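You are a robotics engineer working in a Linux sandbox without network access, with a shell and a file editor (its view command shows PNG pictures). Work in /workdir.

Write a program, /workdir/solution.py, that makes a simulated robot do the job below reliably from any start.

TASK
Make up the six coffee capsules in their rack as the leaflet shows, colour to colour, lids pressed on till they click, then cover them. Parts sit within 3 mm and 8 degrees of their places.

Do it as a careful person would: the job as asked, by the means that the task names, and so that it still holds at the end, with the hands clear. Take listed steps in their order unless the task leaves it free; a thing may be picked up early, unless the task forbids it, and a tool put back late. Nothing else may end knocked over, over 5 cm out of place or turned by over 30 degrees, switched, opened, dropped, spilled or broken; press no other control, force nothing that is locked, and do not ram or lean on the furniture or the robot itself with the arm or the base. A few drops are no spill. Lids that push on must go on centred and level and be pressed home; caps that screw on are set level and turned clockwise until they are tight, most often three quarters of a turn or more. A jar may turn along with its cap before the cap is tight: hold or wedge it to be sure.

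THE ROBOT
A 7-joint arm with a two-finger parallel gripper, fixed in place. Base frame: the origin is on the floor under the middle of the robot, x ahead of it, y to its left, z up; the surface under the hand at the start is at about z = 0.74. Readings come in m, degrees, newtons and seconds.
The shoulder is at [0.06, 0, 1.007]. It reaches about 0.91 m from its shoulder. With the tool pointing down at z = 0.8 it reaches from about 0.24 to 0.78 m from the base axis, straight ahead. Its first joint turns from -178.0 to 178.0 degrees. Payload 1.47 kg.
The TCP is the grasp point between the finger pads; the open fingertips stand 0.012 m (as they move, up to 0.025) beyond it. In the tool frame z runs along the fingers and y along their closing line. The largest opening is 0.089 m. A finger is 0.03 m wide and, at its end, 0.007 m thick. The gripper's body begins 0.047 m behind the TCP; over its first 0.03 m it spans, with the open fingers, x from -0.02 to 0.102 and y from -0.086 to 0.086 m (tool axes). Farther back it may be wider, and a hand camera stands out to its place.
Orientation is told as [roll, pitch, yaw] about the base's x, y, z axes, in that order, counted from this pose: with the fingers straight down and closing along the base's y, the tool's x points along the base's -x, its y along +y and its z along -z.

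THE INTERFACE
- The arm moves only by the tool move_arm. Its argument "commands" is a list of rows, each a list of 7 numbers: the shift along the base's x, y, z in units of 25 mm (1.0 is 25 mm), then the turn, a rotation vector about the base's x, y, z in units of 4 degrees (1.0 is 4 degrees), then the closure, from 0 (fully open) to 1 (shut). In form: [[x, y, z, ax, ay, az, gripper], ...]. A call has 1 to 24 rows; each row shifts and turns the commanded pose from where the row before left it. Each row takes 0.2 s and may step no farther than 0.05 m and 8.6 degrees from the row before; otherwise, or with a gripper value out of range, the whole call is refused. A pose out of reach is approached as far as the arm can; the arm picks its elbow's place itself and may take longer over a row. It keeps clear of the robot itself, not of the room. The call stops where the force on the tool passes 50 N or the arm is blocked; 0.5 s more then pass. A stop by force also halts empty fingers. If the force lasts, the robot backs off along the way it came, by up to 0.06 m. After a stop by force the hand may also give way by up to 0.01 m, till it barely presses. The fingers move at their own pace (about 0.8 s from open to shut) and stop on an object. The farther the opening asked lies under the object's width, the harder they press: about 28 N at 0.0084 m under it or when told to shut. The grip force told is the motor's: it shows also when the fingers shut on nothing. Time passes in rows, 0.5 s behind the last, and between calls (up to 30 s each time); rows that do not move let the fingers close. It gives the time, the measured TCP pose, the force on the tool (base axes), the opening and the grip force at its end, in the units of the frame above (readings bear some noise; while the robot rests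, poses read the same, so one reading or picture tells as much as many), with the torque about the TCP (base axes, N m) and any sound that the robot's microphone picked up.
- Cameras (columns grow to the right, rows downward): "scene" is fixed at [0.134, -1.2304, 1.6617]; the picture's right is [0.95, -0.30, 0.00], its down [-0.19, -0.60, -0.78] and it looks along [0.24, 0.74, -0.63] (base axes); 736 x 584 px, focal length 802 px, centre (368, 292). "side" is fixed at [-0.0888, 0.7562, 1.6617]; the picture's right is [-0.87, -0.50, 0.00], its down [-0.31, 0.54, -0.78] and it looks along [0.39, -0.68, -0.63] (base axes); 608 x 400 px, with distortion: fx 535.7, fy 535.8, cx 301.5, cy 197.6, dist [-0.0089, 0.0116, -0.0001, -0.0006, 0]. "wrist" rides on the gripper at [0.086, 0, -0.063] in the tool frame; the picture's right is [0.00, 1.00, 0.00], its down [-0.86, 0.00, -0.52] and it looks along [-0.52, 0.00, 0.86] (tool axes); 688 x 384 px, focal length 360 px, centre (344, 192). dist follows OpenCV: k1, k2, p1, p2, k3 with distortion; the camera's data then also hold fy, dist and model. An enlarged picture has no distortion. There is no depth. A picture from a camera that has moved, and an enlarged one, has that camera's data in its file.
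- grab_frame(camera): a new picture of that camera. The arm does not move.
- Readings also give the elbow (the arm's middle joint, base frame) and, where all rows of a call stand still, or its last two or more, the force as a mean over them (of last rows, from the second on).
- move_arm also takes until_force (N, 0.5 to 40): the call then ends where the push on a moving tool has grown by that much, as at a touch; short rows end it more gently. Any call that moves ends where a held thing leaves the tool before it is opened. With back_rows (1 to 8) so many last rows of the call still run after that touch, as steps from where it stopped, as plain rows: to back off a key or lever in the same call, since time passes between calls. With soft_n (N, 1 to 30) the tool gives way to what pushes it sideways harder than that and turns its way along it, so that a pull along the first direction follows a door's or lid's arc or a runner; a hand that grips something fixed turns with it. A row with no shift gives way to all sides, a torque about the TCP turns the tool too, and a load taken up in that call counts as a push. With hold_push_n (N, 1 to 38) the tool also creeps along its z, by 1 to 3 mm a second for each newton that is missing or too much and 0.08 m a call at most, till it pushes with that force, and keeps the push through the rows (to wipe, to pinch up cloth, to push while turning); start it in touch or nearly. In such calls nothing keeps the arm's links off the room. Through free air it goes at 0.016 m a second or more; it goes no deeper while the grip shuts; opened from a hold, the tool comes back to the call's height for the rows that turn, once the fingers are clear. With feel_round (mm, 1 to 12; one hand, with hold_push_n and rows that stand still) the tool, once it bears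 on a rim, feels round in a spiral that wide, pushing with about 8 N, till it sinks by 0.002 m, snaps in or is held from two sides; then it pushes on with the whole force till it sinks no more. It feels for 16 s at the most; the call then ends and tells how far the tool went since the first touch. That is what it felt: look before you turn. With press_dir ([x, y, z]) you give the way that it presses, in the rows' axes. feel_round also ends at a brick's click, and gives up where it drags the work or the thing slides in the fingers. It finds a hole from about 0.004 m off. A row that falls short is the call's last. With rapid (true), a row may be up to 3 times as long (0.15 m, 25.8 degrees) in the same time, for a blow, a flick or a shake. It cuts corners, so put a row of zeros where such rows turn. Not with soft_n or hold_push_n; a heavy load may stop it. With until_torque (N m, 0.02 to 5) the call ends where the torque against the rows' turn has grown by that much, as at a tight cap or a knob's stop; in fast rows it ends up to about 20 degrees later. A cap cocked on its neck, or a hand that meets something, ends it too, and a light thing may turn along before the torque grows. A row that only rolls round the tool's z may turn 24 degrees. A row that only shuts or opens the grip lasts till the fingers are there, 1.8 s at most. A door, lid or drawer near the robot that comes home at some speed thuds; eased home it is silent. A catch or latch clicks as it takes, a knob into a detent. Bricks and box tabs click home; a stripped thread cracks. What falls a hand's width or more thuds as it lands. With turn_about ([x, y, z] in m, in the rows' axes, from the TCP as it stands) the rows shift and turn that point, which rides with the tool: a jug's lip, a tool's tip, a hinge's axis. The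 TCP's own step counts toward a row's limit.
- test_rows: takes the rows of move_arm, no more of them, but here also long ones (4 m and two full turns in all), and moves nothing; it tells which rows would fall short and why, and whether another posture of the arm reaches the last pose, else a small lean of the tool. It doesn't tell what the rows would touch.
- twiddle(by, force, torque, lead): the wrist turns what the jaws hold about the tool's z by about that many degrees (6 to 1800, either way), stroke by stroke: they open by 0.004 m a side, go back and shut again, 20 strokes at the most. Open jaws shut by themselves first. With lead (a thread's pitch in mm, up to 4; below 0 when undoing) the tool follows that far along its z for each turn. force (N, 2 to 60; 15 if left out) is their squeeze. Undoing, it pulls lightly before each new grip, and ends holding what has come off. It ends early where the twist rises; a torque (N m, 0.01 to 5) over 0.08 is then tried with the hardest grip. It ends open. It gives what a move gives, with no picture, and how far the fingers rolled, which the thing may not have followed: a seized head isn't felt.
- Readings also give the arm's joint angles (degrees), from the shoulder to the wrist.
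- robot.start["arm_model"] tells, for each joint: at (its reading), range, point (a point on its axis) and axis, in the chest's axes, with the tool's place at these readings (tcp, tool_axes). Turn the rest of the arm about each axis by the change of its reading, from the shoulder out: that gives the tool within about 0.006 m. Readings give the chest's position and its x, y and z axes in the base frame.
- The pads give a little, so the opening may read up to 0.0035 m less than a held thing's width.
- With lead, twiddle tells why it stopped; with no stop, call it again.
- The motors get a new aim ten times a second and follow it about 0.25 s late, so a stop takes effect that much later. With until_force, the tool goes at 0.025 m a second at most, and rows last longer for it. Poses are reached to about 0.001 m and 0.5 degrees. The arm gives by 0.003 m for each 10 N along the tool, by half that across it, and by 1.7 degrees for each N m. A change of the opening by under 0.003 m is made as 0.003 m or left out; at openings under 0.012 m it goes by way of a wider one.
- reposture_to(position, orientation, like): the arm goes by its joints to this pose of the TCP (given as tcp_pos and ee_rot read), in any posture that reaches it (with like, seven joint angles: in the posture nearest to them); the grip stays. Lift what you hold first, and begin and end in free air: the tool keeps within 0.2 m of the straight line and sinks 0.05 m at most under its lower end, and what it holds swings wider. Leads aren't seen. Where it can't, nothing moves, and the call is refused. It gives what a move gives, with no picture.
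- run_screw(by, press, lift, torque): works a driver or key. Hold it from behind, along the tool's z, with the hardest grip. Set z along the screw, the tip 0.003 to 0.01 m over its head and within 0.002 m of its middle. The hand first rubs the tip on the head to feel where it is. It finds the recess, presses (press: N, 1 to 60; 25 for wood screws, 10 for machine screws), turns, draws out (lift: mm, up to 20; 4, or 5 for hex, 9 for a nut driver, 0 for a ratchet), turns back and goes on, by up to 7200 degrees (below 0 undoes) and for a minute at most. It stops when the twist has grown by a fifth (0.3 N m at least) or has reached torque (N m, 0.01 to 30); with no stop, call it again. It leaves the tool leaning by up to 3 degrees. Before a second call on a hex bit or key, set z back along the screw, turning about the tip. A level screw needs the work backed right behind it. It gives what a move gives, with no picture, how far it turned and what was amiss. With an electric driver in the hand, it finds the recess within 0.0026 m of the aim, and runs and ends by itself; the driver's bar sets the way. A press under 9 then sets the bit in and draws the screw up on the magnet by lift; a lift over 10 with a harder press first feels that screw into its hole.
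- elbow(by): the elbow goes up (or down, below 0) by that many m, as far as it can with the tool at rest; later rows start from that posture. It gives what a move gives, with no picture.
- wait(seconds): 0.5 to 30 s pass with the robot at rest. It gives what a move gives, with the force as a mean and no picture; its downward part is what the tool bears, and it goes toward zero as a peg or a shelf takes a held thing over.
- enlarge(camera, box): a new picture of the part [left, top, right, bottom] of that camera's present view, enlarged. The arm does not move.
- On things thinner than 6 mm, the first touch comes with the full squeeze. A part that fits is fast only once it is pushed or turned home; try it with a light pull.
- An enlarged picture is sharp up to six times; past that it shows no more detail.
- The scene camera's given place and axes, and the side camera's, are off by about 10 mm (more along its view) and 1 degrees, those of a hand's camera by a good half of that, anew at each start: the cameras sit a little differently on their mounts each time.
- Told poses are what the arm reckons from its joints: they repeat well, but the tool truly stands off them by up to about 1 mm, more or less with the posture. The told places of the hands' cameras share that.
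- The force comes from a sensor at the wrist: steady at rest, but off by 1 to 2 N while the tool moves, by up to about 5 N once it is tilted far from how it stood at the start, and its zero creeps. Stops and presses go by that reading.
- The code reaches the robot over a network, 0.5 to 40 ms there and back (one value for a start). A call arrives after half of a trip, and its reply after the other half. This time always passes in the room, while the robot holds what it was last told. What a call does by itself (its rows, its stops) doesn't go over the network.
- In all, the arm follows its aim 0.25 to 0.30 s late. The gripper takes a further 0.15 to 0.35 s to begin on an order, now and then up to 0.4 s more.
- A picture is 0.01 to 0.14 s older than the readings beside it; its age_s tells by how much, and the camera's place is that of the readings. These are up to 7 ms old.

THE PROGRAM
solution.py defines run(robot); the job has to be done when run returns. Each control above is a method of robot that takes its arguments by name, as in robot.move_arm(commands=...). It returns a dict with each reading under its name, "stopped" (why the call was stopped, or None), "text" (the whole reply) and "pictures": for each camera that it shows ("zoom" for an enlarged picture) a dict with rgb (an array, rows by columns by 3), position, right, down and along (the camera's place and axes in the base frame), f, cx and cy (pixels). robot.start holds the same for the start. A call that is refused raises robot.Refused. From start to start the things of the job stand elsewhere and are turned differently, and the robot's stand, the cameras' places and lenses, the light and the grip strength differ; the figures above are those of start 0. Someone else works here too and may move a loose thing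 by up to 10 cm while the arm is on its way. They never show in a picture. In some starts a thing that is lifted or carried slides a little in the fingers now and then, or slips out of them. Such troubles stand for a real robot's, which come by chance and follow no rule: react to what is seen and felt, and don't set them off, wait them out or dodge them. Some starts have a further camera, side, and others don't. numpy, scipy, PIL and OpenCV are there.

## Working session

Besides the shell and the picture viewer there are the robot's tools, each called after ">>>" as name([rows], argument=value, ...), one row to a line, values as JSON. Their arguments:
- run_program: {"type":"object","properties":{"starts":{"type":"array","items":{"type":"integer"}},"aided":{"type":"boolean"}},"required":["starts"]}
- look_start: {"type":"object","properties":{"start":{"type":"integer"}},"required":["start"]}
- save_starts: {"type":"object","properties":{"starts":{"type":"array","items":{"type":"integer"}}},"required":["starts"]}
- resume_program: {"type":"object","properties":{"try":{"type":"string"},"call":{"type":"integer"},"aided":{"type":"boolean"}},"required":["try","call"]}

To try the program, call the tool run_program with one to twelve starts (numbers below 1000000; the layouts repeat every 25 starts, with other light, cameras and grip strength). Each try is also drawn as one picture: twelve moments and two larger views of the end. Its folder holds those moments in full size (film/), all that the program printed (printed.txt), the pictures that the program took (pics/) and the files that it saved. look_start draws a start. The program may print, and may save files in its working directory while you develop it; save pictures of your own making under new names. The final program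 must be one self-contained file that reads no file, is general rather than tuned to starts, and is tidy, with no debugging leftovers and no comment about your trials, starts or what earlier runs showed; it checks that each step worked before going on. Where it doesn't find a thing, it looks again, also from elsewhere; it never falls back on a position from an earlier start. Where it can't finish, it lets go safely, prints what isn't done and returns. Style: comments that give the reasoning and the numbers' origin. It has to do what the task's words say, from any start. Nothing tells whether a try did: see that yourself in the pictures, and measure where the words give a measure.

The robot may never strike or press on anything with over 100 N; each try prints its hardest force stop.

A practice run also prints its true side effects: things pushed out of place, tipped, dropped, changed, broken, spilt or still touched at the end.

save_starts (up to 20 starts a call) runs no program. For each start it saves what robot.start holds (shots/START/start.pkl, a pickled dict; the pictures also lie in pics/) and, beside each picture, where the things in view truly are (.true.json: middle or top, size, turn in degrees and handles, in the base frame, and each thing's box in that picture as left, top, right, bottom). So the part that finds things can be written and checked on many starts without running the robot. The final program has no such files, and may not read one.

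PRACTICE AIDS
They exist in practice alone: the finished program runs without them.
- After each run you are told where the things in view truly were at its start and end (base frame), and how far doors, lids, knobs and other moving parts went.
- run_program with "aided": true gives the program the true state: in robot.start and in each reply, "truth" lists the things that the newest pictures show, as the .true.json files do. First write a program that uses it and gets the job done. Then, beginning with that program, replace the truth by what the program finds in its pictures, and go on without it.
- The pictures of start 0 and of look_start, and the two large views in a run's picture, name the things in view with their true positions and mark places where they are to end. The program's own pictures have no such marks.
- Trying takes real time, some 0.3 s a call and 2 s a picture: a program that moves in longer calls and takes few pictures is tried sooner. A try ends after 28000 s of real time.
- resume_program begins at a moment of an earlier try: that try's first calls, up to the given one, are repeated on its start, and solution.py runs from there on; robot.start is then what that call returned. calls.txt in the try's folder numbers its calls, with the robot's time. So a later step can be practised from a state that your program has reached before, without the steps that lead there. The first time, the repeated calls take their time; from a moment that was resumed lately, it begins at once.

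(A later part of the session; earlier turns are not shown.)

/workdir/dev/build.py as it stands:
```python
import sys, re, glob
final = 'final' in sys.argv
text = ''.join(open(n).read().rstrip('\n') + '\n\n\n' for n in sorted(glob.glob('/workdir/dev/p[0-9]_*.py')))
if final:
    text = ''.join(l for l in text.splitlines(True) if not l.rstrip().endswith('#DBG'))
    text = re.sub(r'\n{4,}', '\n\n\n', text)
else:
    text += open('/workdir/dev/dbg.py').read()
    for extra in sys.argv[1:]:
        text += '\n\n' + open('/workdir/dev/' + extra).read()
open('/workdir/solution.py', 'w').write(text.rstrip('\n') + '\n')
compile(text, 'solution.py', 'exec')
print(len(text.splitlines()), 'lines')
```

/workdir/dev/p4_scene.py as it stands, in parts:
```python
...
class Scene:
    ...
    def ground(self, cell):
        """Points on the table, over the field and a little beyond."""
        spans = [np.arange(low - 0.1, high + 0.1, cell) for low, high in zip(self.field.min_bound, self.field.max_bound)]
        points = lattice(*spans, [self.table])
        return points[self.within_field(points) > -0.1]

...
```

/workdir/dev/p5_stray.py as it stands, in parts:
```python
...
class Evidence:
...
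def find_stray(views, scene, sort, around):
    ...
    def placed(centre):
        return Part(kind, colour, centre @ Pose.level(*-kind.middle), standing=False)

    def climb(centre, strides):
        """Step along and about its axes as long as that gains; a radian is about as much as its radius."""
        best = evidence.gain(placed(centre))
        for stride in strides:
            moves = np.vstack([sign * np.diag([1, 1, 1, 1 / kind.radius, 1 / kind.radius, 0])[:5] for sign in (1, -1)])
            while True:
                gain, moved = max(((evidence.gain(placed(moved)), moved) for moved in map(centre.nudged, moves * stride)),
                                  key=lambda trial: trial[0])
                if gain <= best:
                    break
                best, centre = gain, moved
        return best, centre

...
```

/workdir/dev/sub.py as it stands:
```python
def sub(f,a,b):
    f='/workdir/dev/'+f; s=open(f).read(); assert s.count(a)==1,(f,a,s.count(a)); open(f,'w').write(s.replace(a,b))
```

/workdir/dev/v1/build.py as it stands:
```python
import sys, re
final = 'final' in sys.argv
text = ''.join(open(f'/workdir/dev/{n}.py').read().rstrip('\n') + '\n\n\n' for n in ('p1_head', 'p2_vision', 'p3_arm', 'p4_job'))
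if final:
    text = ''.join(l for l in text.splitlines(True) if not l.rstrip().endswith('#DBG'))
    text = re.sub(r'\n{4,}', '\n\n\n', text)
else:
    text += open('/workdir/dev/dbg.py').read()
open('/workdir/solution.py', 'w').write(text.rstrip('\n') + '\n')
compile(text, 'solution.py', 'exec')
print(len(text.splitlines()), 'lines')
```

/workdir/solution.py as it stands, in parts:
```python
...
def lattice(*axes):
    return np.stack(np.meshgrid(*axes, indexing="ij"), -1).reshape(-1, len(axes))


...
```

```bash
cd /workdir/dev && sed -n '891p;1139p' ../solution.py && python3 - <<'E'
from sub import sub
sub('p4_scene.py', """        spans = [np.arange(low - 0.1, high + 0.1, cell) for low, high in zip(self.field.min_bound, self.field.max_bound)]
        points = lattice(*spans, [self.table])
""", """        bounds = zip(self.field.min_bound, self.field.max_bound)
        points = lattice(*(np.arange(low - 0.1, high + 0.1, cell) for low, high in bounds), [self.table])
""")
sub('p5_stray.py', """                gain, moved = max(((evidence.gain(placed(moved)), moved) for moved in map(centre.nudged, moves * stride)),
                                  key=lambda trial: trial[0])
""", """                trials = [(evidence.gain(placed(moved)), moved) for moved in map(centre.nudged, moves * stride)]
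                gain, moved = max(trials, key=lambda trial: trial[0])
""")
E
python3 build.py final && awk 'length>120{print FILENAME": "FNR": "length}' ../solution.py; grep -n -i "trial\|start\b\|earlier\|run " ../solution.py | cut -c1-160; python3 build.py
```

```text
        spans = [np.arange(low - 0.1, high + 0.1, cell) for low, high in zip(self.field.min_bound, self.field.max_bound)]
                gain, moved = max(((evidence.gain(placed(moved)), moved) for moved in map(centre.nudged, moves * stride)),
1899 lines
337:        def misses(trial):
338:            moved = first.nudged(trial @ basis)
926:    def route(self, start, goal, shape):
931:        hang = max(end.point[2] - end.pose.out(shape)[:, 2].min() for end in (start, goal))
932:        lowest = max(start.point[2], goal.point[2], self.table + TRAVEL_HEIGHT + hang)
933:        inner = min(start.polar[1], goal.polar[1])
935:        ends = [min(self.gaps(end.pose.out(shape)).min(), 0.015) - 0.002 for end in (start, goal)]
939:                           for bearing, radius, _, swing, lean in (start.polar, goal.polar)] + [goal]
940:                legs = [leg for leg in zip([start] + corners, corners, (ends[0], max(min(ends), 0.0), ends[1]))
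946:    def track(self, start, goal, part):
947:        """Stances from start to goal that carry a part over bare table as far as can be.
956:        risk += 3 * ramp(distance(ground, SHOULDER), *np.add(max(start.polar[1], goal.polar[1], 0.66), (0.0, 0.02)))
963:        first, last = (distance(ground, end.point).argmin() for end in (start, goal))
970:        path = np.vstack([start.point, gaussian_filter1d(ground[nodes], 0.7, axis=0, mode="nearest")[1:-1], goal.point])
974:            _, _, z, swing, lean = start.polar + (goal.polar - start.polar) * share
1139:                trials = [(evidence.gain(placed(moved)), moved) for moved in map(centre.nudged, moves * stride)]
1140:                gain, moved = max(trials, key=lambda trial: trial[0])
1173:        self.reading = robot.start
1218:        """Run one row for each stance. Tells whether all of them ran."""
1985 lines
```

>>> run_program(starts=[150,151,152,153,154,155,156,157,158,159,160,161], aided=true)

```text
start 150: the program ran to its end; ended at 993 s after 713 calls; force stops 0; side effects: none; picture: runs/032_start150/film.png
truly, at the start (base frame, m): red capsule cup middle [0.425, 0.173, 0.753], turned 86.0 degrees; red coffee pad middle [0.322, 0.054, 0.749], turned 12.0 degrees; red capsule cup middle [0.569, -0.007, 0.753], turned 32.0 degrees; red coffee pad middle [0.628, 0.064, 0.749], turned -147.0 degrees; gold capsule cup middle [0.438, 0.031, 0.753], turned -86.0 degrees; gold coffee pad middle [0.227, -0.245, 0.749], turned 164.0 degrees; gold capsule cup middle [0.287, -0.09, 0.753], turned -67.0 degrees; gold coffee pad middle [0.356, 0.109, 0.749], turned -95.0 degrees; teal capsule cup middle [0.503, 0.159, 0.753], turned -46.0 degrees; teal coffee pad middle [0.397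, 0.275, 0.749], turned -163.0 degrees; teal capsule cup middle [0.593, -0.192, 0.753], turned 50.0 degrees; teal coffee pad middle [0.377, -0.012, 0.749], turned -59.0 degrees; clear cover middle [0.536, -0.569, 0.769], turned 87.0 degrees; red capsule lid middle [0.431, -0.394, 0.745], turned 23.0 degrees; red capsule lid middle [0.306, -0.398, 0.745], turned 90.0 degrees; gold capsule lid middle [0.308, -0.487, 0.745], turned -178.0 degrees
truly, at the end (base frame, m): red capsule cup middle [0.475, -0.134, 0.763], turned 43.0 degrees; red coffee pad middle [0.476, -0.134, 0.763], turned -20.0 degrees; red capsule cup middle [0.415, -0.134, 0.763], turned 13.0 degrees; red coffee pad middle [0.415, -0.134, 0.763], turned -172.0 degrees; gold capsule cup middle [0.415, -0.199, 0.763], turned -120.0 degrees; gold coffee pad middle [0.414, -0.2, 0.763], turned -166.0 degrees; gold capsule cup middle [0.475, -0.199, 0.763], turned -70.0 degrees; gold coffee pad middle [0.474, -0.199, 0.763], turned -140.0 degrees; teal capsule cup middle [0.476, -0.266, 0.763], turned -99.0 degrees; teal coffee pad middle [0.415, -0.265, 0.763], turned 121.0 degrees; teal capsule cup middle [0.415, -0.266, 0.763], turned 37.0 degrees; teal coffee pad middle [0.475, -0.266, 0.763], turned -86.0 degrees; clear cover middle [0.446, -0.201, 0.779], turned 90.0 degrees; red capsule lid middle [0.415, -0.134, 0.775], turned 50.0 degrees; red capsule lid middle [0.475, -0.134, 0.775], turned 129.0 degrees; gold capsule lid middle [0.475, -0.199, 0.775], turned -141.0 degrees
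Setback: the fingers missed the gold pad.
Setback: the fingers missed the cover.
Setback: the fingers missed the cover.
Setback: the fingers missed the cover.
A look is left out: there is no clear way.
Setback: the fingers missed the cover.
A look is left out: there is no clear way.
A look is left out: there is no clear way.
Setback: the fingers missed the cover.
A look is left out: there is no clear way.
Done: six cups, pads and clicked lids are in the rack, under the cover.

start 151: the program ran to its end; ended at 531 s after 417 calls; force stops 0; side effects: none; picture: runs/032_start151/film.png
truly, at the start (base frame, m): red capsule cup middle [0.36, 0.279, 0.753], turned 36.0 degrees; red coffee pad middle [0.462, 0.367, 0.749], turned 4.0 degrees; red capsule cup middle [0.565, 0.23, 0.753], turned 74.0 degrees; red coffee pad middle [0.274, -0.027, 0.749], turned 11.0 degrees; gold capsule cup middle [0.423, 0.155, 0.753], turned 134.0 degrees; gold coffee pad middle [0.326, 0.426, 0.749], turned 52.0 degrees; gold capsule cup middle [0.321, 0.196, 0.753], turned 31.0 degrees; gold coffee pad middle [0.527, 0.175, 0.749], turned -168.0 degrees; teal capsule cup middle [0.514, 0.369, 0.753], turned -106.0 degrees; teal coffee pad middle [0.294, 0.077, 0.749], turned 153.0 degrees; teal capsule cup middle [0.249, 0.22, 0.753], turned 59.0 degrees; teal coffee pad middle [0.565, -0.036, 0.749], turned 67.0 degrees; clear cover middle [0.537, -0.283, 0.769], turned 179.0 degrees; red capsule lid middle [0.394, -0.451, 0.745], turned 83.0 degrees; red capsule lid middle [0.305, -0.113, 0.745], turned -89.0 degrees; gold capsule lid middle [0.375, -0.311, 0.745], turned 89.0 degrees
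truly, at the end (base frame, m): red capsule cup middle [0.474, 0.016, 0.763], turned -6.0 degrees; red coffee pad middle [0.416, 0.015, 0.763], turned -31.0 degrees; red capsule cup middle [0.416, 0.016, 0.763], turned 51.0 degrees; red coffee pad middle [0.475, 0.016, 0.763], turned 18.0 degrees; gold capsule cup middle [0.416, -0.051, 0.763], turned 102.0 degrees; gold coffee pad middle [0.416, -0.051, 0.763], turned -19.0 degrees; gold capsule cup middle [0.474, -0.05, 0.763], turned -13.0 degrees; gold coffee pad middle [0.474, -0.05, 0.763], turned 161.0 degrees; teal capsule cup middle [0.415, -0.115, 0.763], turned -163.0 degrees; teal coffee pad middle [0.476, -0.116, 0.763], turned 119.0 degrees; teal capsule cup middle [0.476, -0.116, 0.763], turned -5.0 degrees; teal coffee pad middle [0.415, -0.115, 0.763], turned 57.0 degrees; clear cover middle [0.445, -0.051, 0.779], turned -90.0 degrees; red capsule lid middle [0.416, 0.016, 0.775], turned 139.0 degrees; red capsule lid middle [0.474, 0.016, 0.775], turned -62.0 degrees; gold capsule lid middle [0.474, -0.05, 0.775], turned 128.0 degrees
Done: six cups, pads and clicked lids are in the rack, under the cover.

start 152: the program ran to its end; ended at 567 s after 442 calls; force stops 0; side effects: none; picture: runs/032_start152/film.png
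truly, at the start (base frame, m): red capsule cup middle [0.319, -0.065, 0.753], turned -180.0 degrees; red coffee pad middle [0.303, 0.218, 0.749], turned 61.0 degrees; red capsule cup middle [0.506, 0.156, 0.753], turned 82.0 degrees; red coffee pad middle [0.672, 0.203, 0.749], turned 9.0 degrees; gold capsule cup middle [0.453, 0.038, 0.753], turned 166.0 degrees; gold coffee pad middle [0.474, -0.357, 0.749], turned -16.0 degrees; gold capsule cup middle [0.487, 0.22, 0.753], turned 5.0 degrees; gold coffee pad middle [0.582, 0.151, 0.749], turned 97.0 degrees; teal capsule cup middle [0.553, 0.058, 0.753], turned -69.0 degrees; teal coffee pad middle [0.376, 0.0, 0.749], turned -125.0 degrees; teal capsule cup middle [0.509, -0.011, 0.753], turned 98.0 degrees; teal coffee pad middle [0.37, -0.179, 0.749], turned -139.0 degrees; clear cover middle [0.7, -0.475, 0.769], turned 76.0 degrees; red capsule lid middle [0.354, -0.545, 0.745], turned 161.0 degrees; red capsule lid middle [0.349, -0.398, 0.745], turned -133.0 degrees; gold capsule lid middle [0.399, -0.634, 0.745], turned 93.0 degrees
truly, at the end (base frame, m): red capsule cup middle [0.525, -0.134, 0.763], turned 179.0 degrees; red coffee pad middle [0.525, -0.134, 0.763], turned 2.0 degrees; red capsule cup middle [0.466, -0.134, 0.763], turned 43.0 degrees; red coffee pad middle [0.466, -0.134, 0.763], turned -32.0 degrees; gold capsule cup middle [0.525, -0.2, 0.763], turned 141.0 degrees; gold coffee pad middle [0.465, -0.2, 0.763], turned -2.0 degrees; gold capsule cup middle [0.465, -0.2, 0.763], turned -49.0 degrees; gold coffee pad middle [0.525, -0.199, 0.763], turned 65.0 degrees; teal capsule cup middle [0.465, -0.267, 0.763], turned -108.0 degrees; teal coffee pad middle [0.525, -0.265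, 0.763], turned -152.0 degrees; teal capsule cup middle [0.525, -0.265, 0.763], turned 72.0 degrees; teal coffee pad middle [0.465, -0.268, 0.763], turned -156.0 degrees; clear cover middle [0.495, -0.2, 0.779], turned 90.0 degrees; red capsule lid middle [0.466, -0.134, 0.775], turned -155.0 degrees; red capsule lid middle [0.525, -0.134, 0.775], turned -95.0 degrees; gold capsule lid middle [0.465, -0.2, 0.775], turned 129.0 degrees
Done: six cups, pads and clicked lids are in the rack, under the cover.

start 153: the program ran to its end; ended at 816 s after 615 calls; force stops 0; side effects: none; picture: runs/032_start153/film.png
truly, at the start (base frame, m): red capsule cup middle [0.562, 0.317, 0.753], turned -134.0 degrees; red coffee pad middle [0.354, 0.283, 0.749], turned 160.0 degrees; red capsule cup middle [0.412, -0.03, 0.753], turned 23.0 degrees; red coffee pad middle [0.596, -0.147, 0.749], turned 32.0 degrees; gold capsule cup middle [0.357, 0.03, 0.753], turned -14.0 degrees; gold coffee pad middle [0.459, 0.313, 0.749], turned -147.0 degrees; gold capsule cup middle [0.475, 0.204, 0.753], turned -136.0 degrees; gold coffee pad middle [0.648, 0.236, 0.749], turned 112.0 degrees; teal capsule cup middle [0.655, 0.409, 0.753], turned 163.0 degrees; teal coffee pad middle [0.459, 0.401, 0.749], turned 147.0 degrees; teal capsule cup middle [0.407, 0.31, 0.753], turned -10.0 degrees; teal coffee pad middle [0.381, 0.137, 0.749], turned 152.0 degrees; clear cover middle [0.752, -0.283, 0.769], turned 125.0 degrees; red capsule lid middle [0.534, -0.17, 0.745], turned -144.0 degrees; red capsule lid middle [0.415, -0.105, 0.745], turned -81.0 degrees; gold capsule lid middle [0.437, -0.171, 0.745], turned -117.0 degrees
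truly, at the end (base frame, m): red capsule cup middle [0.515, 0.066, 0.763], turned -157.0 degrees; red coffee pad middle [0.575, 0.066, 0.763], turned 124.0 degrees; red capsule cup middle [0.575, 0.066, 0.763], turned 35.0 degrees; red coffee pad middle [0.514, 0.067, 0.763], turned 57.0 degrees; gold capsule cup middle [0.575, 0.0, 0.763], turned 52.0 degrees; gold coffee pad middle [0.575, 0.0, 0.763], turned 173.0 degrees; gold capsule cup middle [0.516, 0.0, 0.763], turned 132.0 degrees; gold coffee pad middle [0.515, -0.001, 0.763], turned 58.0 degrees; teal capsule cup middle [0.515, -0.066, 0.763], turned 126.0 degrees; teal coffee pad middle [0.515, -0.065, 0.763], turned 87.0 degrees; teal capsule cup middle [0.576, -0.066, 0.763], turned 88.0 degrees; teal coffee pad middle [0.576, -0.065, 0.763], turned 114.0 degrees; clear cover middle [0.545, 0.001, 0.779], turned 89.0 degrees; red capsule lid middle [0.515, 0.066, 0.775], turned -117.0 degrees; red capsule lid middle [0.575, 0.066, 0.775], turned -57.0 degrees; gold capsule lid middle [0.575, 0.0, 0.775], turned -93.0 degrees
Setback: the arm stopped on its way (stopped in row 21: the held thing left the tool; the commanded pose is now the measured one).
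Setback: the arm stopped on its way (stopped in row 12: the held thing left the tool; the commanded pose is now the measured one).
Setback: the arm stopped on its way (stopped in row 14: the held thing left the tool; the commanded pose is now the measured one).
Setback: the fingers missed the teal cup.
Setback: the arm stopped on its way (stopped in row 14: the held thing left the tool; the commanded pose is now the measured one).
Setback: the arm stopped on its way (stopped in row 20: the held thing left the tool; the commanded pose is now the measured one).
Done: six cups, pads and clicked lids are in the rack, under the cover.

start 154: the program ran to its end; ended at 609 s after 468 calls; force stops 0; side effects: none; picture: runs/032_start154/film.png
truly, at the start (base frame, m): red capsule cup middle [0.138, 0.628, 0.753], turned 31.0 degrees; red coffee pad middle [0.495, 0.677, 0.749], turned -121.0 degrees; red capsule cup middle [0.435, 0.545, 0.753], turned 123.0 degrees; red coffee pad middle [0.356, 0.578, 0.749], turned -137.0 degrees; gold capsule cup middle [0.281, 0.426, 0.753], turned 115.0 degrees; gold coffee pad middle [0.255, 0.372, 0.749], turned -145.0 degrees; gold capsule cup middle [0.334, 0.696, 0.753], turned -113.0 degrees; gold coffee pad middle [0.541, 0.523, 0.749], turned -154.0 degrees; teal capsule cup middle [0.316, 0.326, 0.753], turned 95.0 degrees; teal coffee pad middle [0.202, 0.426, 0.749], turned -39.0 degrees; teal capsule cup middle [0.206, 0.61, 0.753], turned -53.0 degrees; teal coffee pad middle [0.247, 0.475, 0.749], turned 76.0 degrees; clear cover middle [0.812, 0.272, 0.769], turned -52.0 degrees; red capsule lid middle [0.64, 0.074, 0.745], turned -157.0 degrees; red capsule lid middle [0.484, 0.124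, 0.745], turned -23.0 degrees; gold capsule lid middle [0.709, 0.141, 0.745], turned -87.0 degrees
truly, at the end (base frame, m): red capsule cup middle [0.502, 0.452, 0.763], turned -4.0 degrees; red coffee pad middle [0.461, 0.41, 0.763], turned -60.0 degrees; red capsule cup middle [0.46, 0.411, 0.763], turned 116.0 degrees; red coffee pad middle [0.501, 0.452, 0.763], turned -151.0 degrees; gold capsule cup middle [0.548, 0.406, 0.763], turned 90.0 degrees; gold coffee pad middle [0.547, 0.406, 0.763], turned -171.0 degrees; gold capsule cup middle [0.506, 0.363, 0.763], turned -143.0 degrees; gold coffee pad middle [0.505, 0.363, 0.763], turned -162.0 degrees; teal capsule cup middle [0.595, 0.36, 0.763], turned 77.0 degrees; teal coffee pad middle [0.595, 0.359, 0.763], turned -77.0 degrees; teal capsule cup middle [0.553, 0.317, 0.763], turned -98.0 degrees; teal coffee pad middle [0.553, 0.317, 0.763], turned 47.0 degrees; clear cover middle [0.526, 0.385, 0.779], turned -45.0 degrees; red capsule lid middle [0.46, 0.411, 0.775], turned -119.0 degrees; red capsule lid middle [0.502, 0.452, 0.775], turned 6.0 degrees; gold capsule lid middle [0.506, 0.363, 0.775], turned -61.0 degrees
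Done: six cups, pads and clicked lids are in the rack, under the cover.

start 155: the program ran to its end; ended at 587 s after 475 calls; force stops 0; side effects: none; picture: runs/032_start155/film.png
truly, at the start (base frame, m): red capsule cup middle [0.461, 0.46, 0.753], turned -146.0 degrees; red coffee pad middle [0.19, 0.725, 0.749], turned -129.0 degrees; red capsule cup middle [0.154, 0.505, 0.753], turned -76.0 degrees; red coffee pad middle [0.149, 0.681, 0.749], turned -111.0 degrees; gold capsule cup middle [0.164, 0.418, 0.753], turned 92.0 degrees; gold coffee pad middle [0.024, 0.545, 0.749], turned -32.0 degrees; gold capsule cup middle [0.178, 0.62, 0.753], turned 101.0 degrees; gold coffee pad middle [0.203, 0.473, 0.749], turned -175.0 degrees; teal capsule cup middle [0.247, 0.409, 0.753], turned -24.0 degrees; teal coffee pad middle [0.08, 0.493, 0.749], turned 8.0 degrees; teal capsule cup middle [0.051, 0.6, 0.753], turned 137.0 degrees; teal coffee pad middle [0.258, 0.523, 0.749], turned 54.0 degrees; clear cover middle [0.74, 0.095, 0.769], turned -108.0 degrees; red capsule lid middle [0.586, 0.287, 0.745], turned -72.0 degrees; red capsule lid middle [0.321, 0.228, 0.745], turned 22.0 degrees; gold capsule lid middle [0.447, 0.147, 0.745], turned 20.0 degrees
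truly, at the end (base frame, m): red capsule cup middle [0.352, 0.375, 0.763], turned -144.0 degrees; red coffee pad middle [0.352, 0.375, 0.763], turned -162.0 degrees; red capsule cup middle [0.396, 0.418, 0.763], turned -105.0 degrees; red coffee pad middle [0.396, 0.419, 0.763], turned -140.0 degrees; gold capsule cup middle [0.442, 0.371, 0.763], turned 60.0 degrees; gold coffee pad middle [0.4, 0.329, 0.763], turned -75.0 degrees; gold capsule cup middle [0.4, 0.328, 0.763], turned 66.0 degrees; gold coffee pad middle [0.442, 0.371, 0.763], turned 156.0 degrees; teal capsule cup middle [0.489, 0.325, 0.763], turned -52.0 degrees; teal coffee pad middle [0.49, 0.325, 0.763], turned -41.0 degrees; teal capsule cup middle [0.446, 0.282, 0.763], turned 81.0 degrees; teal coffee pad middle [0.445, 0.281, 0.763], turned 28.0 degrees; clear cover middle [0.421, 0.352, 0.779], turned -45.0 degrees; red capsule lid middle [0.352, 0.375, 0.775], turned -88.0 degrees; red capsule lid middle [0.396, 0.418, 0.775], turned 34.0 degrees; gold capsule lid middle [0.442, 0.371, 0.775], turned 43.0 degrees
Setback: the arm stopped on its way (stopped in row 4: the held thing left the tool; the commanded pose is now the measured one).
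Setback: the fingers missed the red pad.
Setback: the arm stopped on its way (stopped in row 23: the held thing left the tool; the commanded pose is now the measured one).
Done: six cups, pads and clicked lids are in the rack, under the cover.

start 156: the program ran to its end; ended at 624 s after 488 calls; force stops 0; side effects: none; picture: runs/032_start156/film.png
truly, at the start (base frame, m): red capsule cup middle [0.224, 0.351, 0.753], turned -98.0 degrees; red coffee pad middle [0.352, 0.509, 0.749], turned 33.0 degrees; red capsule cup middle [0.302, 0.568, 0.753], turned -15.0 degrees; red coffee pad middle [0.106, 0.466, 0.749], turned -171.0 degrees; gold capsule cup middle [0.35, 0.8, 0.753], turned 33.0 degrees; gold coffee pad middle [0.263, 0.466, 0.749], turned -19.0 degrees; gold capsule cup middle [0.08, 0.716, 0.753], turned -103.0 degrees; gold coffee pad middle [0.256, 0.402, 0.749], turned -51.0 degrees; teal capsule cup middle [0.321, 0.249, 0.753], turned 10.0 degrees; teal coffee pad middle [0.115, 0.597, 0.749], turned 156.0 degrees; teal capsule cup middle [0.279, 0.667, 0.753], turned 74.0 degrees; teal coffee pad middle [0.252, 0.726, 0.749], turned 132.0 degrees; clear cover middle [0.616, 0.25, 0.769], turned -137.0 degrees; red capsule lid middle [0.412, 0.233, 0.745], turned 14.0 degrees; red capsule lid middle [0.773, 0.15, 0.745], turned -37.0 degrees; gold capsule lid middle [0.492, 0.121, 0.745], turned 125.0 degrees
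truly, at the end (base frame, m): red capsule cup middle [0.431, 0.454, 0.763], turned -112.0 degrees; red coffee pad middle [0.39, 0.411, 0.763], turned 23.0 degrees; red capsule cup middle [0.389, 0.411, 0.763], turned -29.0 degrees; red coffee pad middle [0.432, 0.454, 0.763], turned 152.0 degrees; gold capsule cup middle [0.435, 0.364, 0.763], turned -41.0 degrees; gold coffee pad middle [0.435, 0.363, 0.763], turned -39.0 degrees; gold capsule cup middle [0.477, 0.406, 0.763], turned -148.0 degrees; gold coffee pad middle [0.477, 0.405, 0.763], turned -72.0 degrees; teal capsule cup middle [0.524, 0.36, 0.763], turned 4.0 degrees; teal coffee pad middle [0.523, 0.359, 0.763], turned 112.0 degrees; teal capsule cup middle [0.482, 0.318, 0.763], turned 39.0 degrees; teal coffee pad middle [0.482, 0.318, 0.763], turned 93.0 degrees; clear cover middle [0.456, 0.386, 0.779], turned -46.0 degrees; red capsule lid middle [0.431, 0.454, 0.775], turned 32.0 degrees; red capsule lid middle [0.389, 0.411, 0.775], turned -21.0 degrees; gold capsule lid middle [0.477, 0.406, 0.775], turned 153.0 degrees
Setback: the arm stopped on its way (stopped in row 10: the held thing left the tool; the commanded pose is now the measured one).
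Done: six cups, pads and clicked lids are in the rack, under the cover.

start 157: the program ran to its end; ended at 560 s after 450 calls; force stops 0; side effects: none; picture: runs/032_start157/film.png
truly, at the start (base frame, m): red capsule cup middle [0.221, 0.372, 0.753], turned 68.0 degrees; red coffee pad middle [0.167, 0.328, 0.749], turned 162.0 degrees; red capsule cup middle [0.235, 0.567, 0.753], turned 77.0 degrees; red coffee pad middle [0.291, 0.537, 0.749], turned 41.0 degrees; gold capsule cup middle [0.37, 0.193, 0.753], turned 9.0 degrees; gold coffee pad middle [0.366, 0.483, 0.749], turned -46.0 degrees; gold capsule cup middle [0.415, 0.673, 0.753], turned 66.0 degrees; gold coffee pad middle [0.475, 0.44, 0.749], turned -33.0 degrees; teal capsule cup middle [0.427, 0.496, 0.753], turned -172.0 degrees; teal coffee pad middle [0.161, 0.472, 0.749], turned -36.0 degrees; teal capsule cup middle [0.099, 0.66, 0.753], turned -78.0 degrees; teal coffee pad middle [0.2, 0.431, 0.749], turned -63.0 degrees; clear cover middle [0.8, 0.187, 0.769], turned 116.0 degrees; red capsule lid middle [0.568, 0.031, 0.745], turned -100.0 degrees; red capsule lid middle [0.273, 0.235, 0.745], turned 176.0 degrees; gold capsule lid middle [0.487, 0.047, 0.745], turned 158.0 degrees
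truly, at the end (base frame, m): red capsule cup middle [0.432, 0.383, 0.763], turned 49.0 degrees; red coffee pad middle [0.431, 0.383, 0.763], turned 134.0 degrees; red capsule cup middle [0.388, 0.339, 0.763], turned 51.0 degrees; red coffee pad middle [0.389, 0.339, 0.763], turned 20.0 degrees; gold capsule cup middle [0.478, 0.336, 0.763], turned 16.0 degrees; gold coffee pad middle [0.479, 0.336, 0.763], turned -66.0 degrees; gold capsule cup middle [0.435, 0.293, 0.763], turned 42.0 degrees; gold coffee pad middle [0.435, 0.293, 0.763], turned -40.0 degrees; teal capsule cup middle [0.524, 0.289, 0.763], turned 167.0 degrees; teal coffee pad middle [0.481, 0.246, 0.763], turned -84.0 degrees; teal capsule cup middle [0.482, 0.246, 0.763], turned -134.0 degrees; teal coffee pad middle [0.523, 0.288, 0.763], turned -111.0 degrees; clear cover middle [0.457, 0.314, 0.779], turned 135.0 degrees; red capsule lid middle [0.388, 0.339, 0.775], turned -57.0 degrees; red capsule lid middle [0.432, 0.383, 0.775], turned 174.0 degrees; gold capsule lid middle [0.478, 0.336, 0.775], turned -170.0 degrees
Done: six cups, pads and clicked lids are in the rack, under the cover.

start 158: the program ran to its end; ended at 541 s after 441 calls; force stops 0; side effects: none; picture: runs/032_start158/film.png
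truly, at the start (base frame, m): red capsule cup middle [0.392, 0.51, 0.753], turned 54.0 degrees; red coffee pad middle [0.464, 0.573, 0.749], turned -30.0 degrees; red capsule cup middle [0.29, 0.472, 0.753], turned -126.0 degrees; red coffee pad middle [0.302, 0.66, 0.749], turned -57.0 degrees; gold capsule cup middle [0.338, 0.415, 0.753], turned -135.0 degrees; gold coffee pad middle [0.308, 0.372, 0.749], turned -40.0 degrees; gold capsule cup middle [0.31, 0.745, 0.753], turned 110.0 degrees; gold coffee pad middle [0.198, 0.465, 0.749], turned 96.0 degrees; teal capsule cup middle [0.209, 0.687, 0.753], turned 38.0 degrees; teal coffee pad middle [0.258, 0.397, 0.749], turned -51.0 degrees; teal capsule cup middle [0.237, 0.332, 0.753], turned 96.0 degrees; teal coffee pad middle [0.358, 0.614, 0.749], turned -2.0 degrees; clear cover middle [0.67, 0.226, 0.769], turned 52.0 degrees; red capsule lid middle [0.622, 0.017, 0.745], turned -123.0 degrees; red capsule lid middle [0.623, 0.409, 0.745], turned 123.0 degrees; gold capsule lid middle [0.566, 0.124, 0.745], turned 142.0 degrees
truly, at the end (base frame, m): red capsule cup middle [0.423, 0.375, 0.763], turned 43.0 degrees; red coffee pad middle [0.465, 0.417, 0.763], turned -37.0 degrees; red capsule cup middle [0.465, 0.417, 0.763], turned -144.0 degrees; red coffee pad middle [0.423, 0.376, 0.763], turned -77.0 degrees; gold capsule cup middle [0.513, 0.372, 0.763], turned -153.0 degrees; gold coffee pad middle [0.513, 0.372, 0.763], turned -60.0 degrees; gold capsule cup middle [0.47, 0.328, 0.763], turned 79.0 degrees; gold coffee pad middle [0.47, 0.329, 0.763], turned 62.0 degrees; teal capsule cup middle [0.516, 0.282, 0.763], turned -9.0 degrees; teal coffee pad middle [0.559, 0.325, 0.763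], turned -81.0 degrees; teal capsule cup middle [0.559, 0.324, 0.763], turned 68.0 degrees; teal coffee pad middle [0.515, 0.282, 0.763], turned -37.0 degrees; clear cover middle [0.491, 0.351, 0.779], turned 135.0 degrees; red capsule lid middle [0.465, 0.417, 0.775], turned -79.0 degrees; red capsule lid middle [0.423, 0.375, 0.775], turned 132.0 degrees; gold capsule lid middle [0.47, 0.328, 0.775], turned 147.0 degrees
Done: six cups, pads and clicked lids are in the rack, under the cover.

start 159: the program ran to its end; ended at 534 s after 423 calls; force stops 0; side effects: none; picture: runs/032_start159/film.png
truly, at the start (base frame, m): red capsule cup middle [0.387, 0.506, 0.753], turned -23.0 degrees; red coffee pad middle [0.466, 0.365, 0.749], turned -121.0 degrees; red capsule cup middle [0.394, 0.415, 0.753], turned 119.0 degrees; red coffee pad middle [0.592, 0.232, 0.749], turned 173.0 degrees; gold capsule cup middle [0.394, 0.211, 0.753], turned 84.0 degrees; gold coffee pad middle [0.33, -0.034, 0.749], turned 161.0 degrees; gold capsule cup middle [0.364, 0.084, 0.753], turned -139.0 degrees; gold coffee pad middle [0.535, 0.46, 0.749], turned 140.0 degrees; teal capsule cup middle [0.623, 0.094, 0.753], turned 26.0 degrees; teal coffee pad middle [0.618, 0.306, 0.749], turned -140.0 degrees; teal capsule cup middle [0.433, 0.287, 0.753], turned -77.0 degrees; teal coffee pad middle [0.585, 0.393, 0.749], turned -29.0 degrees; clear cover middle [0.67, -0.211, 0.769], turned -84.0 degrees; red capsule lid middle [0.518, -0.225, 0.745], turned 63.0 degrees; red capsule lid middle [0.33, 0.199, 0.745], turned -76.0 degrees; gold capsule lid middle [0.467, -0.148, 0.745], turned 137.0 degrees
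truly, at the end (base frame, m): red capsule cup middle [0.466, 0.116, 0.763], turned -64.0 degrees; red coffee pad middle [0.526, 0.117, 0.763], turned -153.0 degrees; red capsule cup middle [0.526, 0.117, 0.763], turned 82.0 degrees; red coffee pad middle [0.465, 0.116, 0.763], turned 157.0 degrees; gold capsule cup middle [0.465, 0.05, 0.763], turned 58.0 degrees; gold coffee pad middle [0.524, 0.051, 0.763], turned -174.0 degrees; gold capsule cup middle [0.525, 0.05, 0.763], turned -148.0 degrees; gold coffee pad middle [0.464, 0.05, 0.763], turned 107.0 degrees; teal capsule cup middle [0.465, -0.016, 0.763], turned -115.0 degrees; teal coffee pad middle [0.524, -0.016, 0.763], turned 164.0 degrees; teal capsule cup middle [0.525, -0.016, 0.763], turned -114.0 degrees; teal coffee pad middle [0.464, -0.016, 0.763], turned -69.0 degrees; clear cover middle [0.495, 0.049, 0.779], turned -90.0 degrees; red capsule lid middle [0.466, 0.116, 0.775], turned 106.0 degrees; red capsule lid middle [0.526, 0.117, 0.775], turned -98.0 degrees; gold capsule lid middle [0.465, 0.05, 0.775], turned 165.0 degrees
Done: six cups, pads and clicked lids are in the rack, under the cover.

start 160: the program ran to its end; ended at 691 s after 518 calls; force stops 0; side effects: none; picture: runs/032_start160/film.png
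truly, at the start (base frame, m): red capsule cup middle [0.571, 0.373, 0.753], turned 31.0 degrees; red coffee pad middle [0.298, 0.279, 0.749], turned -64.0 degrees; red capsule cup middle [0.241, 0.418, 0.753], turned 151.0 degrees; red coffee pad middle [0.062, 0.449, 0.749], turned 91.0 degrees; gold capsule cup middle [0.354, 0.353, 0.753], turned 7.0 degrees; gold coffee pad middle [0.129, 0.389, 0.749], turned -69.0 degrees; gold capsule cup middle [0.263, 0.531, 0.753], turned 102.0 degrees; gold coffee pad middle [0.514, 0.467, 0.749], turned -151.0 degrees; teal capsule cup middle [0.376, 0.521, 0.753], turned -85.0 degrees; teal coffee pad middle [0.163, 0.47, 0.749], turned 162.0 degrees; teal capsule cup middle [0.28, 0.373, 0.753], turned 151.0 degrees; teal coffee pad middle [0.403, 0.589, 0.749], turned 76.0 degrees; clear cover middle [0.81, 0.171, 0.769], turned -59.0 degrees; red capsule lid middle [0.644, 0.29, 0.745], turned -108.0 degrees; red capsule lid middle [0.634, 0.093, 0.745], turned 93.0 degrees; gold capsule lid middle [0.418, 0.082, 0.745], turned -120.0 degrees
truly, at the end (base frame, m): red capsule cup middle [0.423, 0.304, 0.763], turned 34.0 degrees; red coffee pad middle [0.465, 0.346, 0.763], turned -73.0 degrees; red capsule cup middle [0.466, 0.347, 0.763], turned -17.0 degrees; red coffee pad middle [0.424, 0.305, 0.763], turned 40.0 degrees; gold capsule cup middle [0.512, 0.3, 0.763], turned -9.0 degrees; gold coffee pad middle [0.511, 0.3, 0.763], turned -111.0 degrees; gold capsule cup middle [0.47, 0.258, 0.763], turned 66.0 degrees; gold coffee pad middle [0.469, 0.257, 0.763], turned -137.0 degrees; teal capsule cup middle [0.517, 0.211, 0.763], turned -115.0 degrees; teal coffee pad middle [0.559, 0.255, 0.763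], turned 107.0 degrees; teal capsule cup middle [0.559, 0.254, 0.763], turned 87.0 degrees; teal coffee pad middle [0.518, 0.212, 0.763], turned 36.0 degrees; clear cover middle [0.492, 0.279, 0.779], turned -45.0 degrees; red capsule lid middle [0.423, 0.304, 0.775], turned -94.0 degrees; red capsule lid middle [0.466, 0.347, 0.775], turned 124.0 degrees; gold capsule lid middle [0.47, 0.258, 0.775], turned -100.0 degrees
Setback: the red cup has left the fingers.
Setback: the fingers missed the gold cup.
Setback: the arm stopped on its way (stopped in row 4: the held thing left the tool; the commanded pose is now the measured one).
Done: six cups, pads and clicked lids are in the rack, under the cover.

start 161: the program ran to its end; ended at 575 s after 449 calls; force stops 0; side effects: none; picture: runs/032_start161/film.png
truly, at the start (base frame, m): red capsule cup middle [0.47, 0.199, 0.753], turned -46.0 degrees; red coffee pad middle [0.547, 0.226, 0.749], turned -19.0 degrees; red capsule cup middle [0.401, 0.145, 0.753], turned -19.0 degrees; red coffee pad middle [0.371, 0.375, 0.749], turned 33.0 degrees; gold capsule cup middle [0.616, 0.396, 0.753], turned -73.0 degrees; gold coffee pad middle [0.372, -0.112, 0.749], turned 67.0 degrees; gold capsule cup middle [0.358, 0.014, 0.753], turned 145.0 degrees; gold coffee pad middle [0.671, 0.211, 0.749], turned -50.0 degrees; teal capsule cup middle [0.514, 0.509, 0.753], turned 53.0 degrees; teal coffee pad middle [0.607, 0.168, 0.749], turned -1.0 degrees; teal capsule cup middle [0.796, 0.27, 0.753], turned 169.0 degrees; teal coffee pad middle [0.542, 0.386, 0.749], turned -127.0 degrees; clear cover middle [0.638, -0.354, 0.769], turned 113.0 degrees; red capsule lid middle [0.472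, -0.192, 0.745], turned -59.0 degrees; red capsule lid middle [0.397, -0.259, 0.745], turned 157.0 degrees; gold capsule lid middle [0.49, -0.3, 0.745], turned -7.0 degrees
truly, at the end (base frame, m): red capsule cup middle [0.516, 0.066, 0.763], turned -65.0 degrees; red coffee pad middle [0.515, 0.066, 0.763], turned -36.0 degrees; red capsule cup middle [0.576, 0.066, 0.763], turned -35.0 degrees; red coffee pad middle [0.576, 0.066, 0.763], turned -8.0 degrees; gold capsule cup middle [0.515, 0.0, 0.763], turned -107.0 degrees; gold coffee pad middle [0.574, 0.0, 0.763], turned 85.0 degrees; gold capsule cup middle [0.574, -0.001, 0.763], turned 142.0 degrees; gold coffee pad middle [0.515, -0.001, 0.763], turned -69.0 degrees; teal capsule cup middle [0.576, -0.066, 0.763], turned -2.0 degrees; teal coffee pad middle [0.576, -0.066, 0.763], turned -22.0 degrees; teal capsule cup middle [0.515, -0.066, 0.763], turned 141.0 degrees; teal coffee pad middle [0.515, -0.066, 0.763], turned -176.0 degrees; clear cover middle [0.546, 0.0, 0.779], turned 90.0 degrees; red capsule lid middle [0.576, 0.066, 0.775], turned -27.0 degrees; red capsule lid middle [0.516, 0.066, 0.775], turned -109.0 degrees; gold capsule lid middle [0.574, -0.001, 0.775], turned 27.0 degrees
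Setback: the fingers missed the red lid.
Done: six cups, pads and clicked lids are in the rack, under the cover.
```

```bash
cd /workdir/dev && awk '/cover/ && !/survey/{f=1} f' ../runs/032_start150/dev.txt | cut -c1-190 | head -90; grep survey ../runs/032_start150/dev.txt | cut -c1-400
```

```text
[416] == search cover
[416]    stance [-36.867, 0.451, 0.946, 180.0, 0.0] cost 0.0 room 0.139
[419] hints -0.99 [ 0.  0. 35.]
[419]    stance [-42.959, 0.438, 1.046, 86.092, 0.0] cost 1.3 room 0.239
[422] hints -0.94 [ 0.  0. 35.]
[422]    stance [-30.775, 0.438, 1.046, 273.908, 0.0] cost 1.3 room 0.239
[425] hints -0.96 [ 0.  0. 35.]
[425]    stance [-27.397, 0.453, 0.962, 180.0, 0.0] cost 0.0 room 0.155
[428] hints 0.70 [-157. -196.   46.], -0.81 [ 0.  0. 35.]
[428]    stance [-62.102, 0.455, 0.918, 262.083, 0.0] cost 1.6 room 0.180
[431]    stance [-60.019, 0.441, 0.918, 180.0, 0.0] cost 0.0 room 0.172
[433]    stance [-57.936, 0.455, 0.918, 97.917, 0.0] cost 1.6 room 0.163
[435] stray cover 0.32 at [-216. -178.   -3.] tilt 0 mouth -0.53 truth (array([ 306.7, -191.2,   10.1]), 0)
[438] hints 0.42 [-216. -123.   15.], 0.25 [-283.  -73.  123.], 0.43 [-312.  -60.   69.], 0.30 [-321.  -91.   66.], 0.26 [ -88. -576.   36.], 0.11 [-308. -164.   93.], 0.56 [-204. -161.   55
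[438]    stance [-71.96, 0.501, 0.891, 261.892, 0.0] cost 1.6 room 0.235
[441]    stance [-70.067, 0.487, 0.891, 180.0, 0.0] cost 0.0 room 0.219
[443]    stance [-68.175, 0.501, 0.891, 98.108, 0.0] cost 1.6 room 0.211
[445] stray cover 0.47 at [-226. -323.  -19.] tilt 0 mouth -0.87 truth (array([316.3, -45.4,  26.3]), 0)
[448] == take cover False
[448]    stance [-73.037, 0.547, 0.768, 180.0, 0.0] cost 0.0 room 0.204
[455] TROUBLE the fingers missed the cover (tool in rack [-226. -323.   86.])
[455] == search cover
[455]    stance [-73.037, 0.555, 0.913, 180.0, 0.0] cost 0.0 room 0.270
[458] hints 0.48 [-218. -392.   57.], 0.75 [-302. -429.   74.], 0.49 [-217. -391.   66.], 0.37 [-215. -385.   89.], 0.64 [-255. -379.  139.]
[458]    stance [-80.864, 0.633, 0.945, 98.501, 0.0] cost 1.7 room 0.385
[461]    stance [-82.363, 0.618, 0.945, 180.0, 0.0] cost 0.0 room 0.385
[463]    stance [-83.861, 0.633, 0.945, 261.499, 0.0] cost 1.7 room 0.401
[465] stray cover 0.30 at [-257. -459.   26.] tilt 0 mouth -0.02 truth (array([346.8,  89.8, -18.4]), 0)
[465]    stance [-78.831, 0.592, 1.011, 261.602, 0.0] cost 1.7 room 0.381
[468]    stance [-77.228, 0.578, 1.011, 180.0, 0.0] cost 0.0 room 0.365
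[470]    stance [-75.626, 0.592, 1.011, 98.398, 0.0] cost 1.7 room 0.365
[472] stray cover 0.28 at [-233. -340.    9.] tilt 0 mouth -0.27 truth (array([322.9, -28.4,  -1.6]), 0)
[472]    stance [-72.471, 0.612, 0.938, 98.452, 0.0] cost 1.7 room 0.316
[475]    stance [-74.019, 0.598, 0.938, 180.0, 0.0] cost 0.0 room 0.316
[477]    stance [-75.568, 0.612, 0.938, 261.548, 0.0] cost 1.7 room 0.333
[479] stray cover 0.47 at [-226. -433.  -13.] tilt 0 mouth -0.94 truth (array([315.5,  64.1,  20.8]), 0)
[479] == take cover False
[479]    stance [-75.776, 0.653, 0.773, 180.0, 0.0] cost 0.0 room 0.307
[486] TROUBLE the fingers missed the cover (tool in rack [-226. -432.   91.])
[486]    stance [-27.397, 0.461, 0.982, 180.0, 0.0] cost 0.2 room 0.175
[489] rack 1.00 [-0.1 -0.4  0. ] 0.01
[489] == search cover
[489]    stance [-75.776, 0.66, 0.918, 180.0, 0.0] cost 0.2 room 0.361
[492] hints 0.32 [-218. -497.   85.], 0.38 [-218. -504.   77.], 0.42 [-217. -498.  111.], 0.53 [-257. -515.  139.], 0.31 [-218. -478.   97.]
[492]    stance [-84.709, 0.695, 0.987, 244.969, 30.0] cost 7.8 room 0.468
[495]    stance [-79.74, 0.683, 1.002, 180.0, 15.0] cost 1.7 room 0.444
[498]    stance [-74.771, 0.695, 0.987, 115.031, 30.0] cost 6.9 room 0.403
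[501] stray cover 0.22 at [-251. -503.  109.] tilt 0 mouth 0.00 truth (array([ 340.3,  135. , -101.5]), 0)
[501]    stance [-73.19, 0.697, 0.974, 116.818, 15.0] cost 6.2 room 0.404
[504]    stance [-76.372, 0.674, 0.974, 180.0, 15.0] cost 1.7 room 0.404
[506]    stance [-79.554, 0.697, 0.974, 243.182, 15.0] cost 6.0 room 0.433
[508] stray cover 0.29 at [-226. -531.  105.] tilt 0 mouth -0.40 truth (array([315.9, 162.3, -97.5]), 0)
[508]    stance [-79.898, 0.647, 1.018, 84.123, 0.0] cost 2.1 room 0.424
[511] hints 0.68 [-338. -423.  201.], 0.47 [-337. -334.   32.], 0.40 [-266. -257.   78.], 0.45 [-258. -181.   59.]
[511]    stance [-84.033, 0.623, 1.072, 98.478, 0.0] cost 2.5 room 0.461
[514]    stance [-85.555, 0.609, 1.072, 180.0, 0.0] cost 0.2 room 0.465
[516]    stance [-87.062, 0.629, 1.072, 281.508, 0.0] cost 2.4 room 0.466
[518] stray cover 0.20 at [-300. -405.    5.] tilt 0 mouth -0.90 truth (array([389.3,  36.8,   2.2]), 0)
[518]    stance [-86.563, 0.54, 0.904, 281.754, 0.0] cost 2.4 room 0.322
[521]    stance [-84.809, 0.521, 0.904, 180.0, 0.0] cost 0.2 room 0.322
[523]    stance [-83.035, 0.535, 0.904, 98.227, 0.0] cost 2.5 room 0.324
[525] stray cover -0.05 at [-297. -368.  -28.] tilt 0 mouth -0.68 truth (array([386.6,   0. ,  35.7]), 0)
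[525]    stance [-69.131, 0.4, 0.931, 97.628, 0.0] cost 2.5 room 0.217
[528]    stance [-71.502, 0.386, 0.931, 180.0, 0.0] cost 0.2 room 0.222
[530]    stance [-73.84, 0.406, 0.931, 282.337, 0.0] cost 2.5 room 0.242
[532] stray cover 0.25 at [-230. -214.   -8.] tilt 0 mouth -0.64 truth (array([ 320. , -154. ,   14.9]), 0)
[532]    stance [-71.653, 0.647, 1.018, 275.877, 0.0] cost 1.7 room 0.379
[535] hints 0.53 [-203. -302.   49.], 0.43 [-202. -379.   50.], 0.43 [-204. -378.   47.], 0.33 [-199. -450.   60.], 0.36 [-209. -450.   30.], 0.25 [-197. -525.   72.]
[535]    stance [-71.736, 0.538, 0.92, 281.762, 0.0] cost 2.4 room 0.260
[538]    stance [-69.974, 0.518, 0.92, 180.0, 0.0] cost 0.2 room 0.236
[540]    stance [-68.193, 0.532, 0.92, 98.219, 0.0] cost 2.5 room 0.236
[542] stray cover 0.34 at [-224. -344.  -14.] tilt 0 mouth -0.95 truth (array([314. , -24.2,  21.7]), 0)
[542]    stance [-70.956, 0.604, 0.918, 98.431, 0.0] cost 2.5 room 0.292
[545]    stance [-72.525, 0.59, 0.918, 180.0, 0.0] cost 0.2 room 0.292
[547]    stance [-74.079, 0.61, 0.918, 281.554, 0.0] cost 2.4 room 0.308
[549] stray cover 0.30 at [-225. -413.  -12.] tilt 0 mouth -1.02 truth (array([314.7,  44.5,  19.7]), 0)
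[549]    stance [-27.453, 0.453, 0.962, 180.0, 0.0] cost 0.2 room 0.155
[552] hints 0.73 [-157. -198.   46.], -0.82 [ 0.  0. 35.]
[552]    stance [-62.194, 0.462, 0.918, 282.052, 0.0] cost 2.4 room 0.181
[555]    stance [-60.143, 0.442, 0.918, 180.0, 0.0] cost 0.2 room 0.163
[557]    stance [-58.065, 0.456, 0.918, 97.922, 0.0] cost 2.5 room 0.162
[559] stray cover 0.38 at [-218. -163.   -7.] tilt 0 mouth -0.55 truth (array([ 308.3, -205.4,   14.4]), 0)
[559] == take cover False
[559]    stance [-65.244, 0.4, 0.78, 150.0, 0.0] cost 0.6 room 0.097
[566] TROUBLE the fingers missed the cover (tool in rack [-218. -163.   98.])
[566] == search cover
[566]    stance [-65.244, 0.408, 0.925, 180.0, 0.0] cost 0.1 room 0.189
[569] hints 0.59 [-231. -224.  157.]
[569]    stance [-72.11, 0.449, 1.029, 262.111, 0.0] cost 3.3 room 0.287
[572]    stance [-69.999, 0.435, 1.029, 180.0, 0.0] cost 0.1 room 0.292
[41] survey leaflet 0.81 18 gold pad 0.79, red lid 0.85, gold cup 0.79, teal lid 0.84, gold lid 0.88, red lid 0.86, teal lid 0.87, teal pad 0.70, red pad 0.67, gold lid 0.91, teal cup 0.80, gold pad 0.74, gold cup 0.82, red cup 0.71, red pad 0.71, teal pad 0.69, red cup 0.75, teal cup 0.80
```

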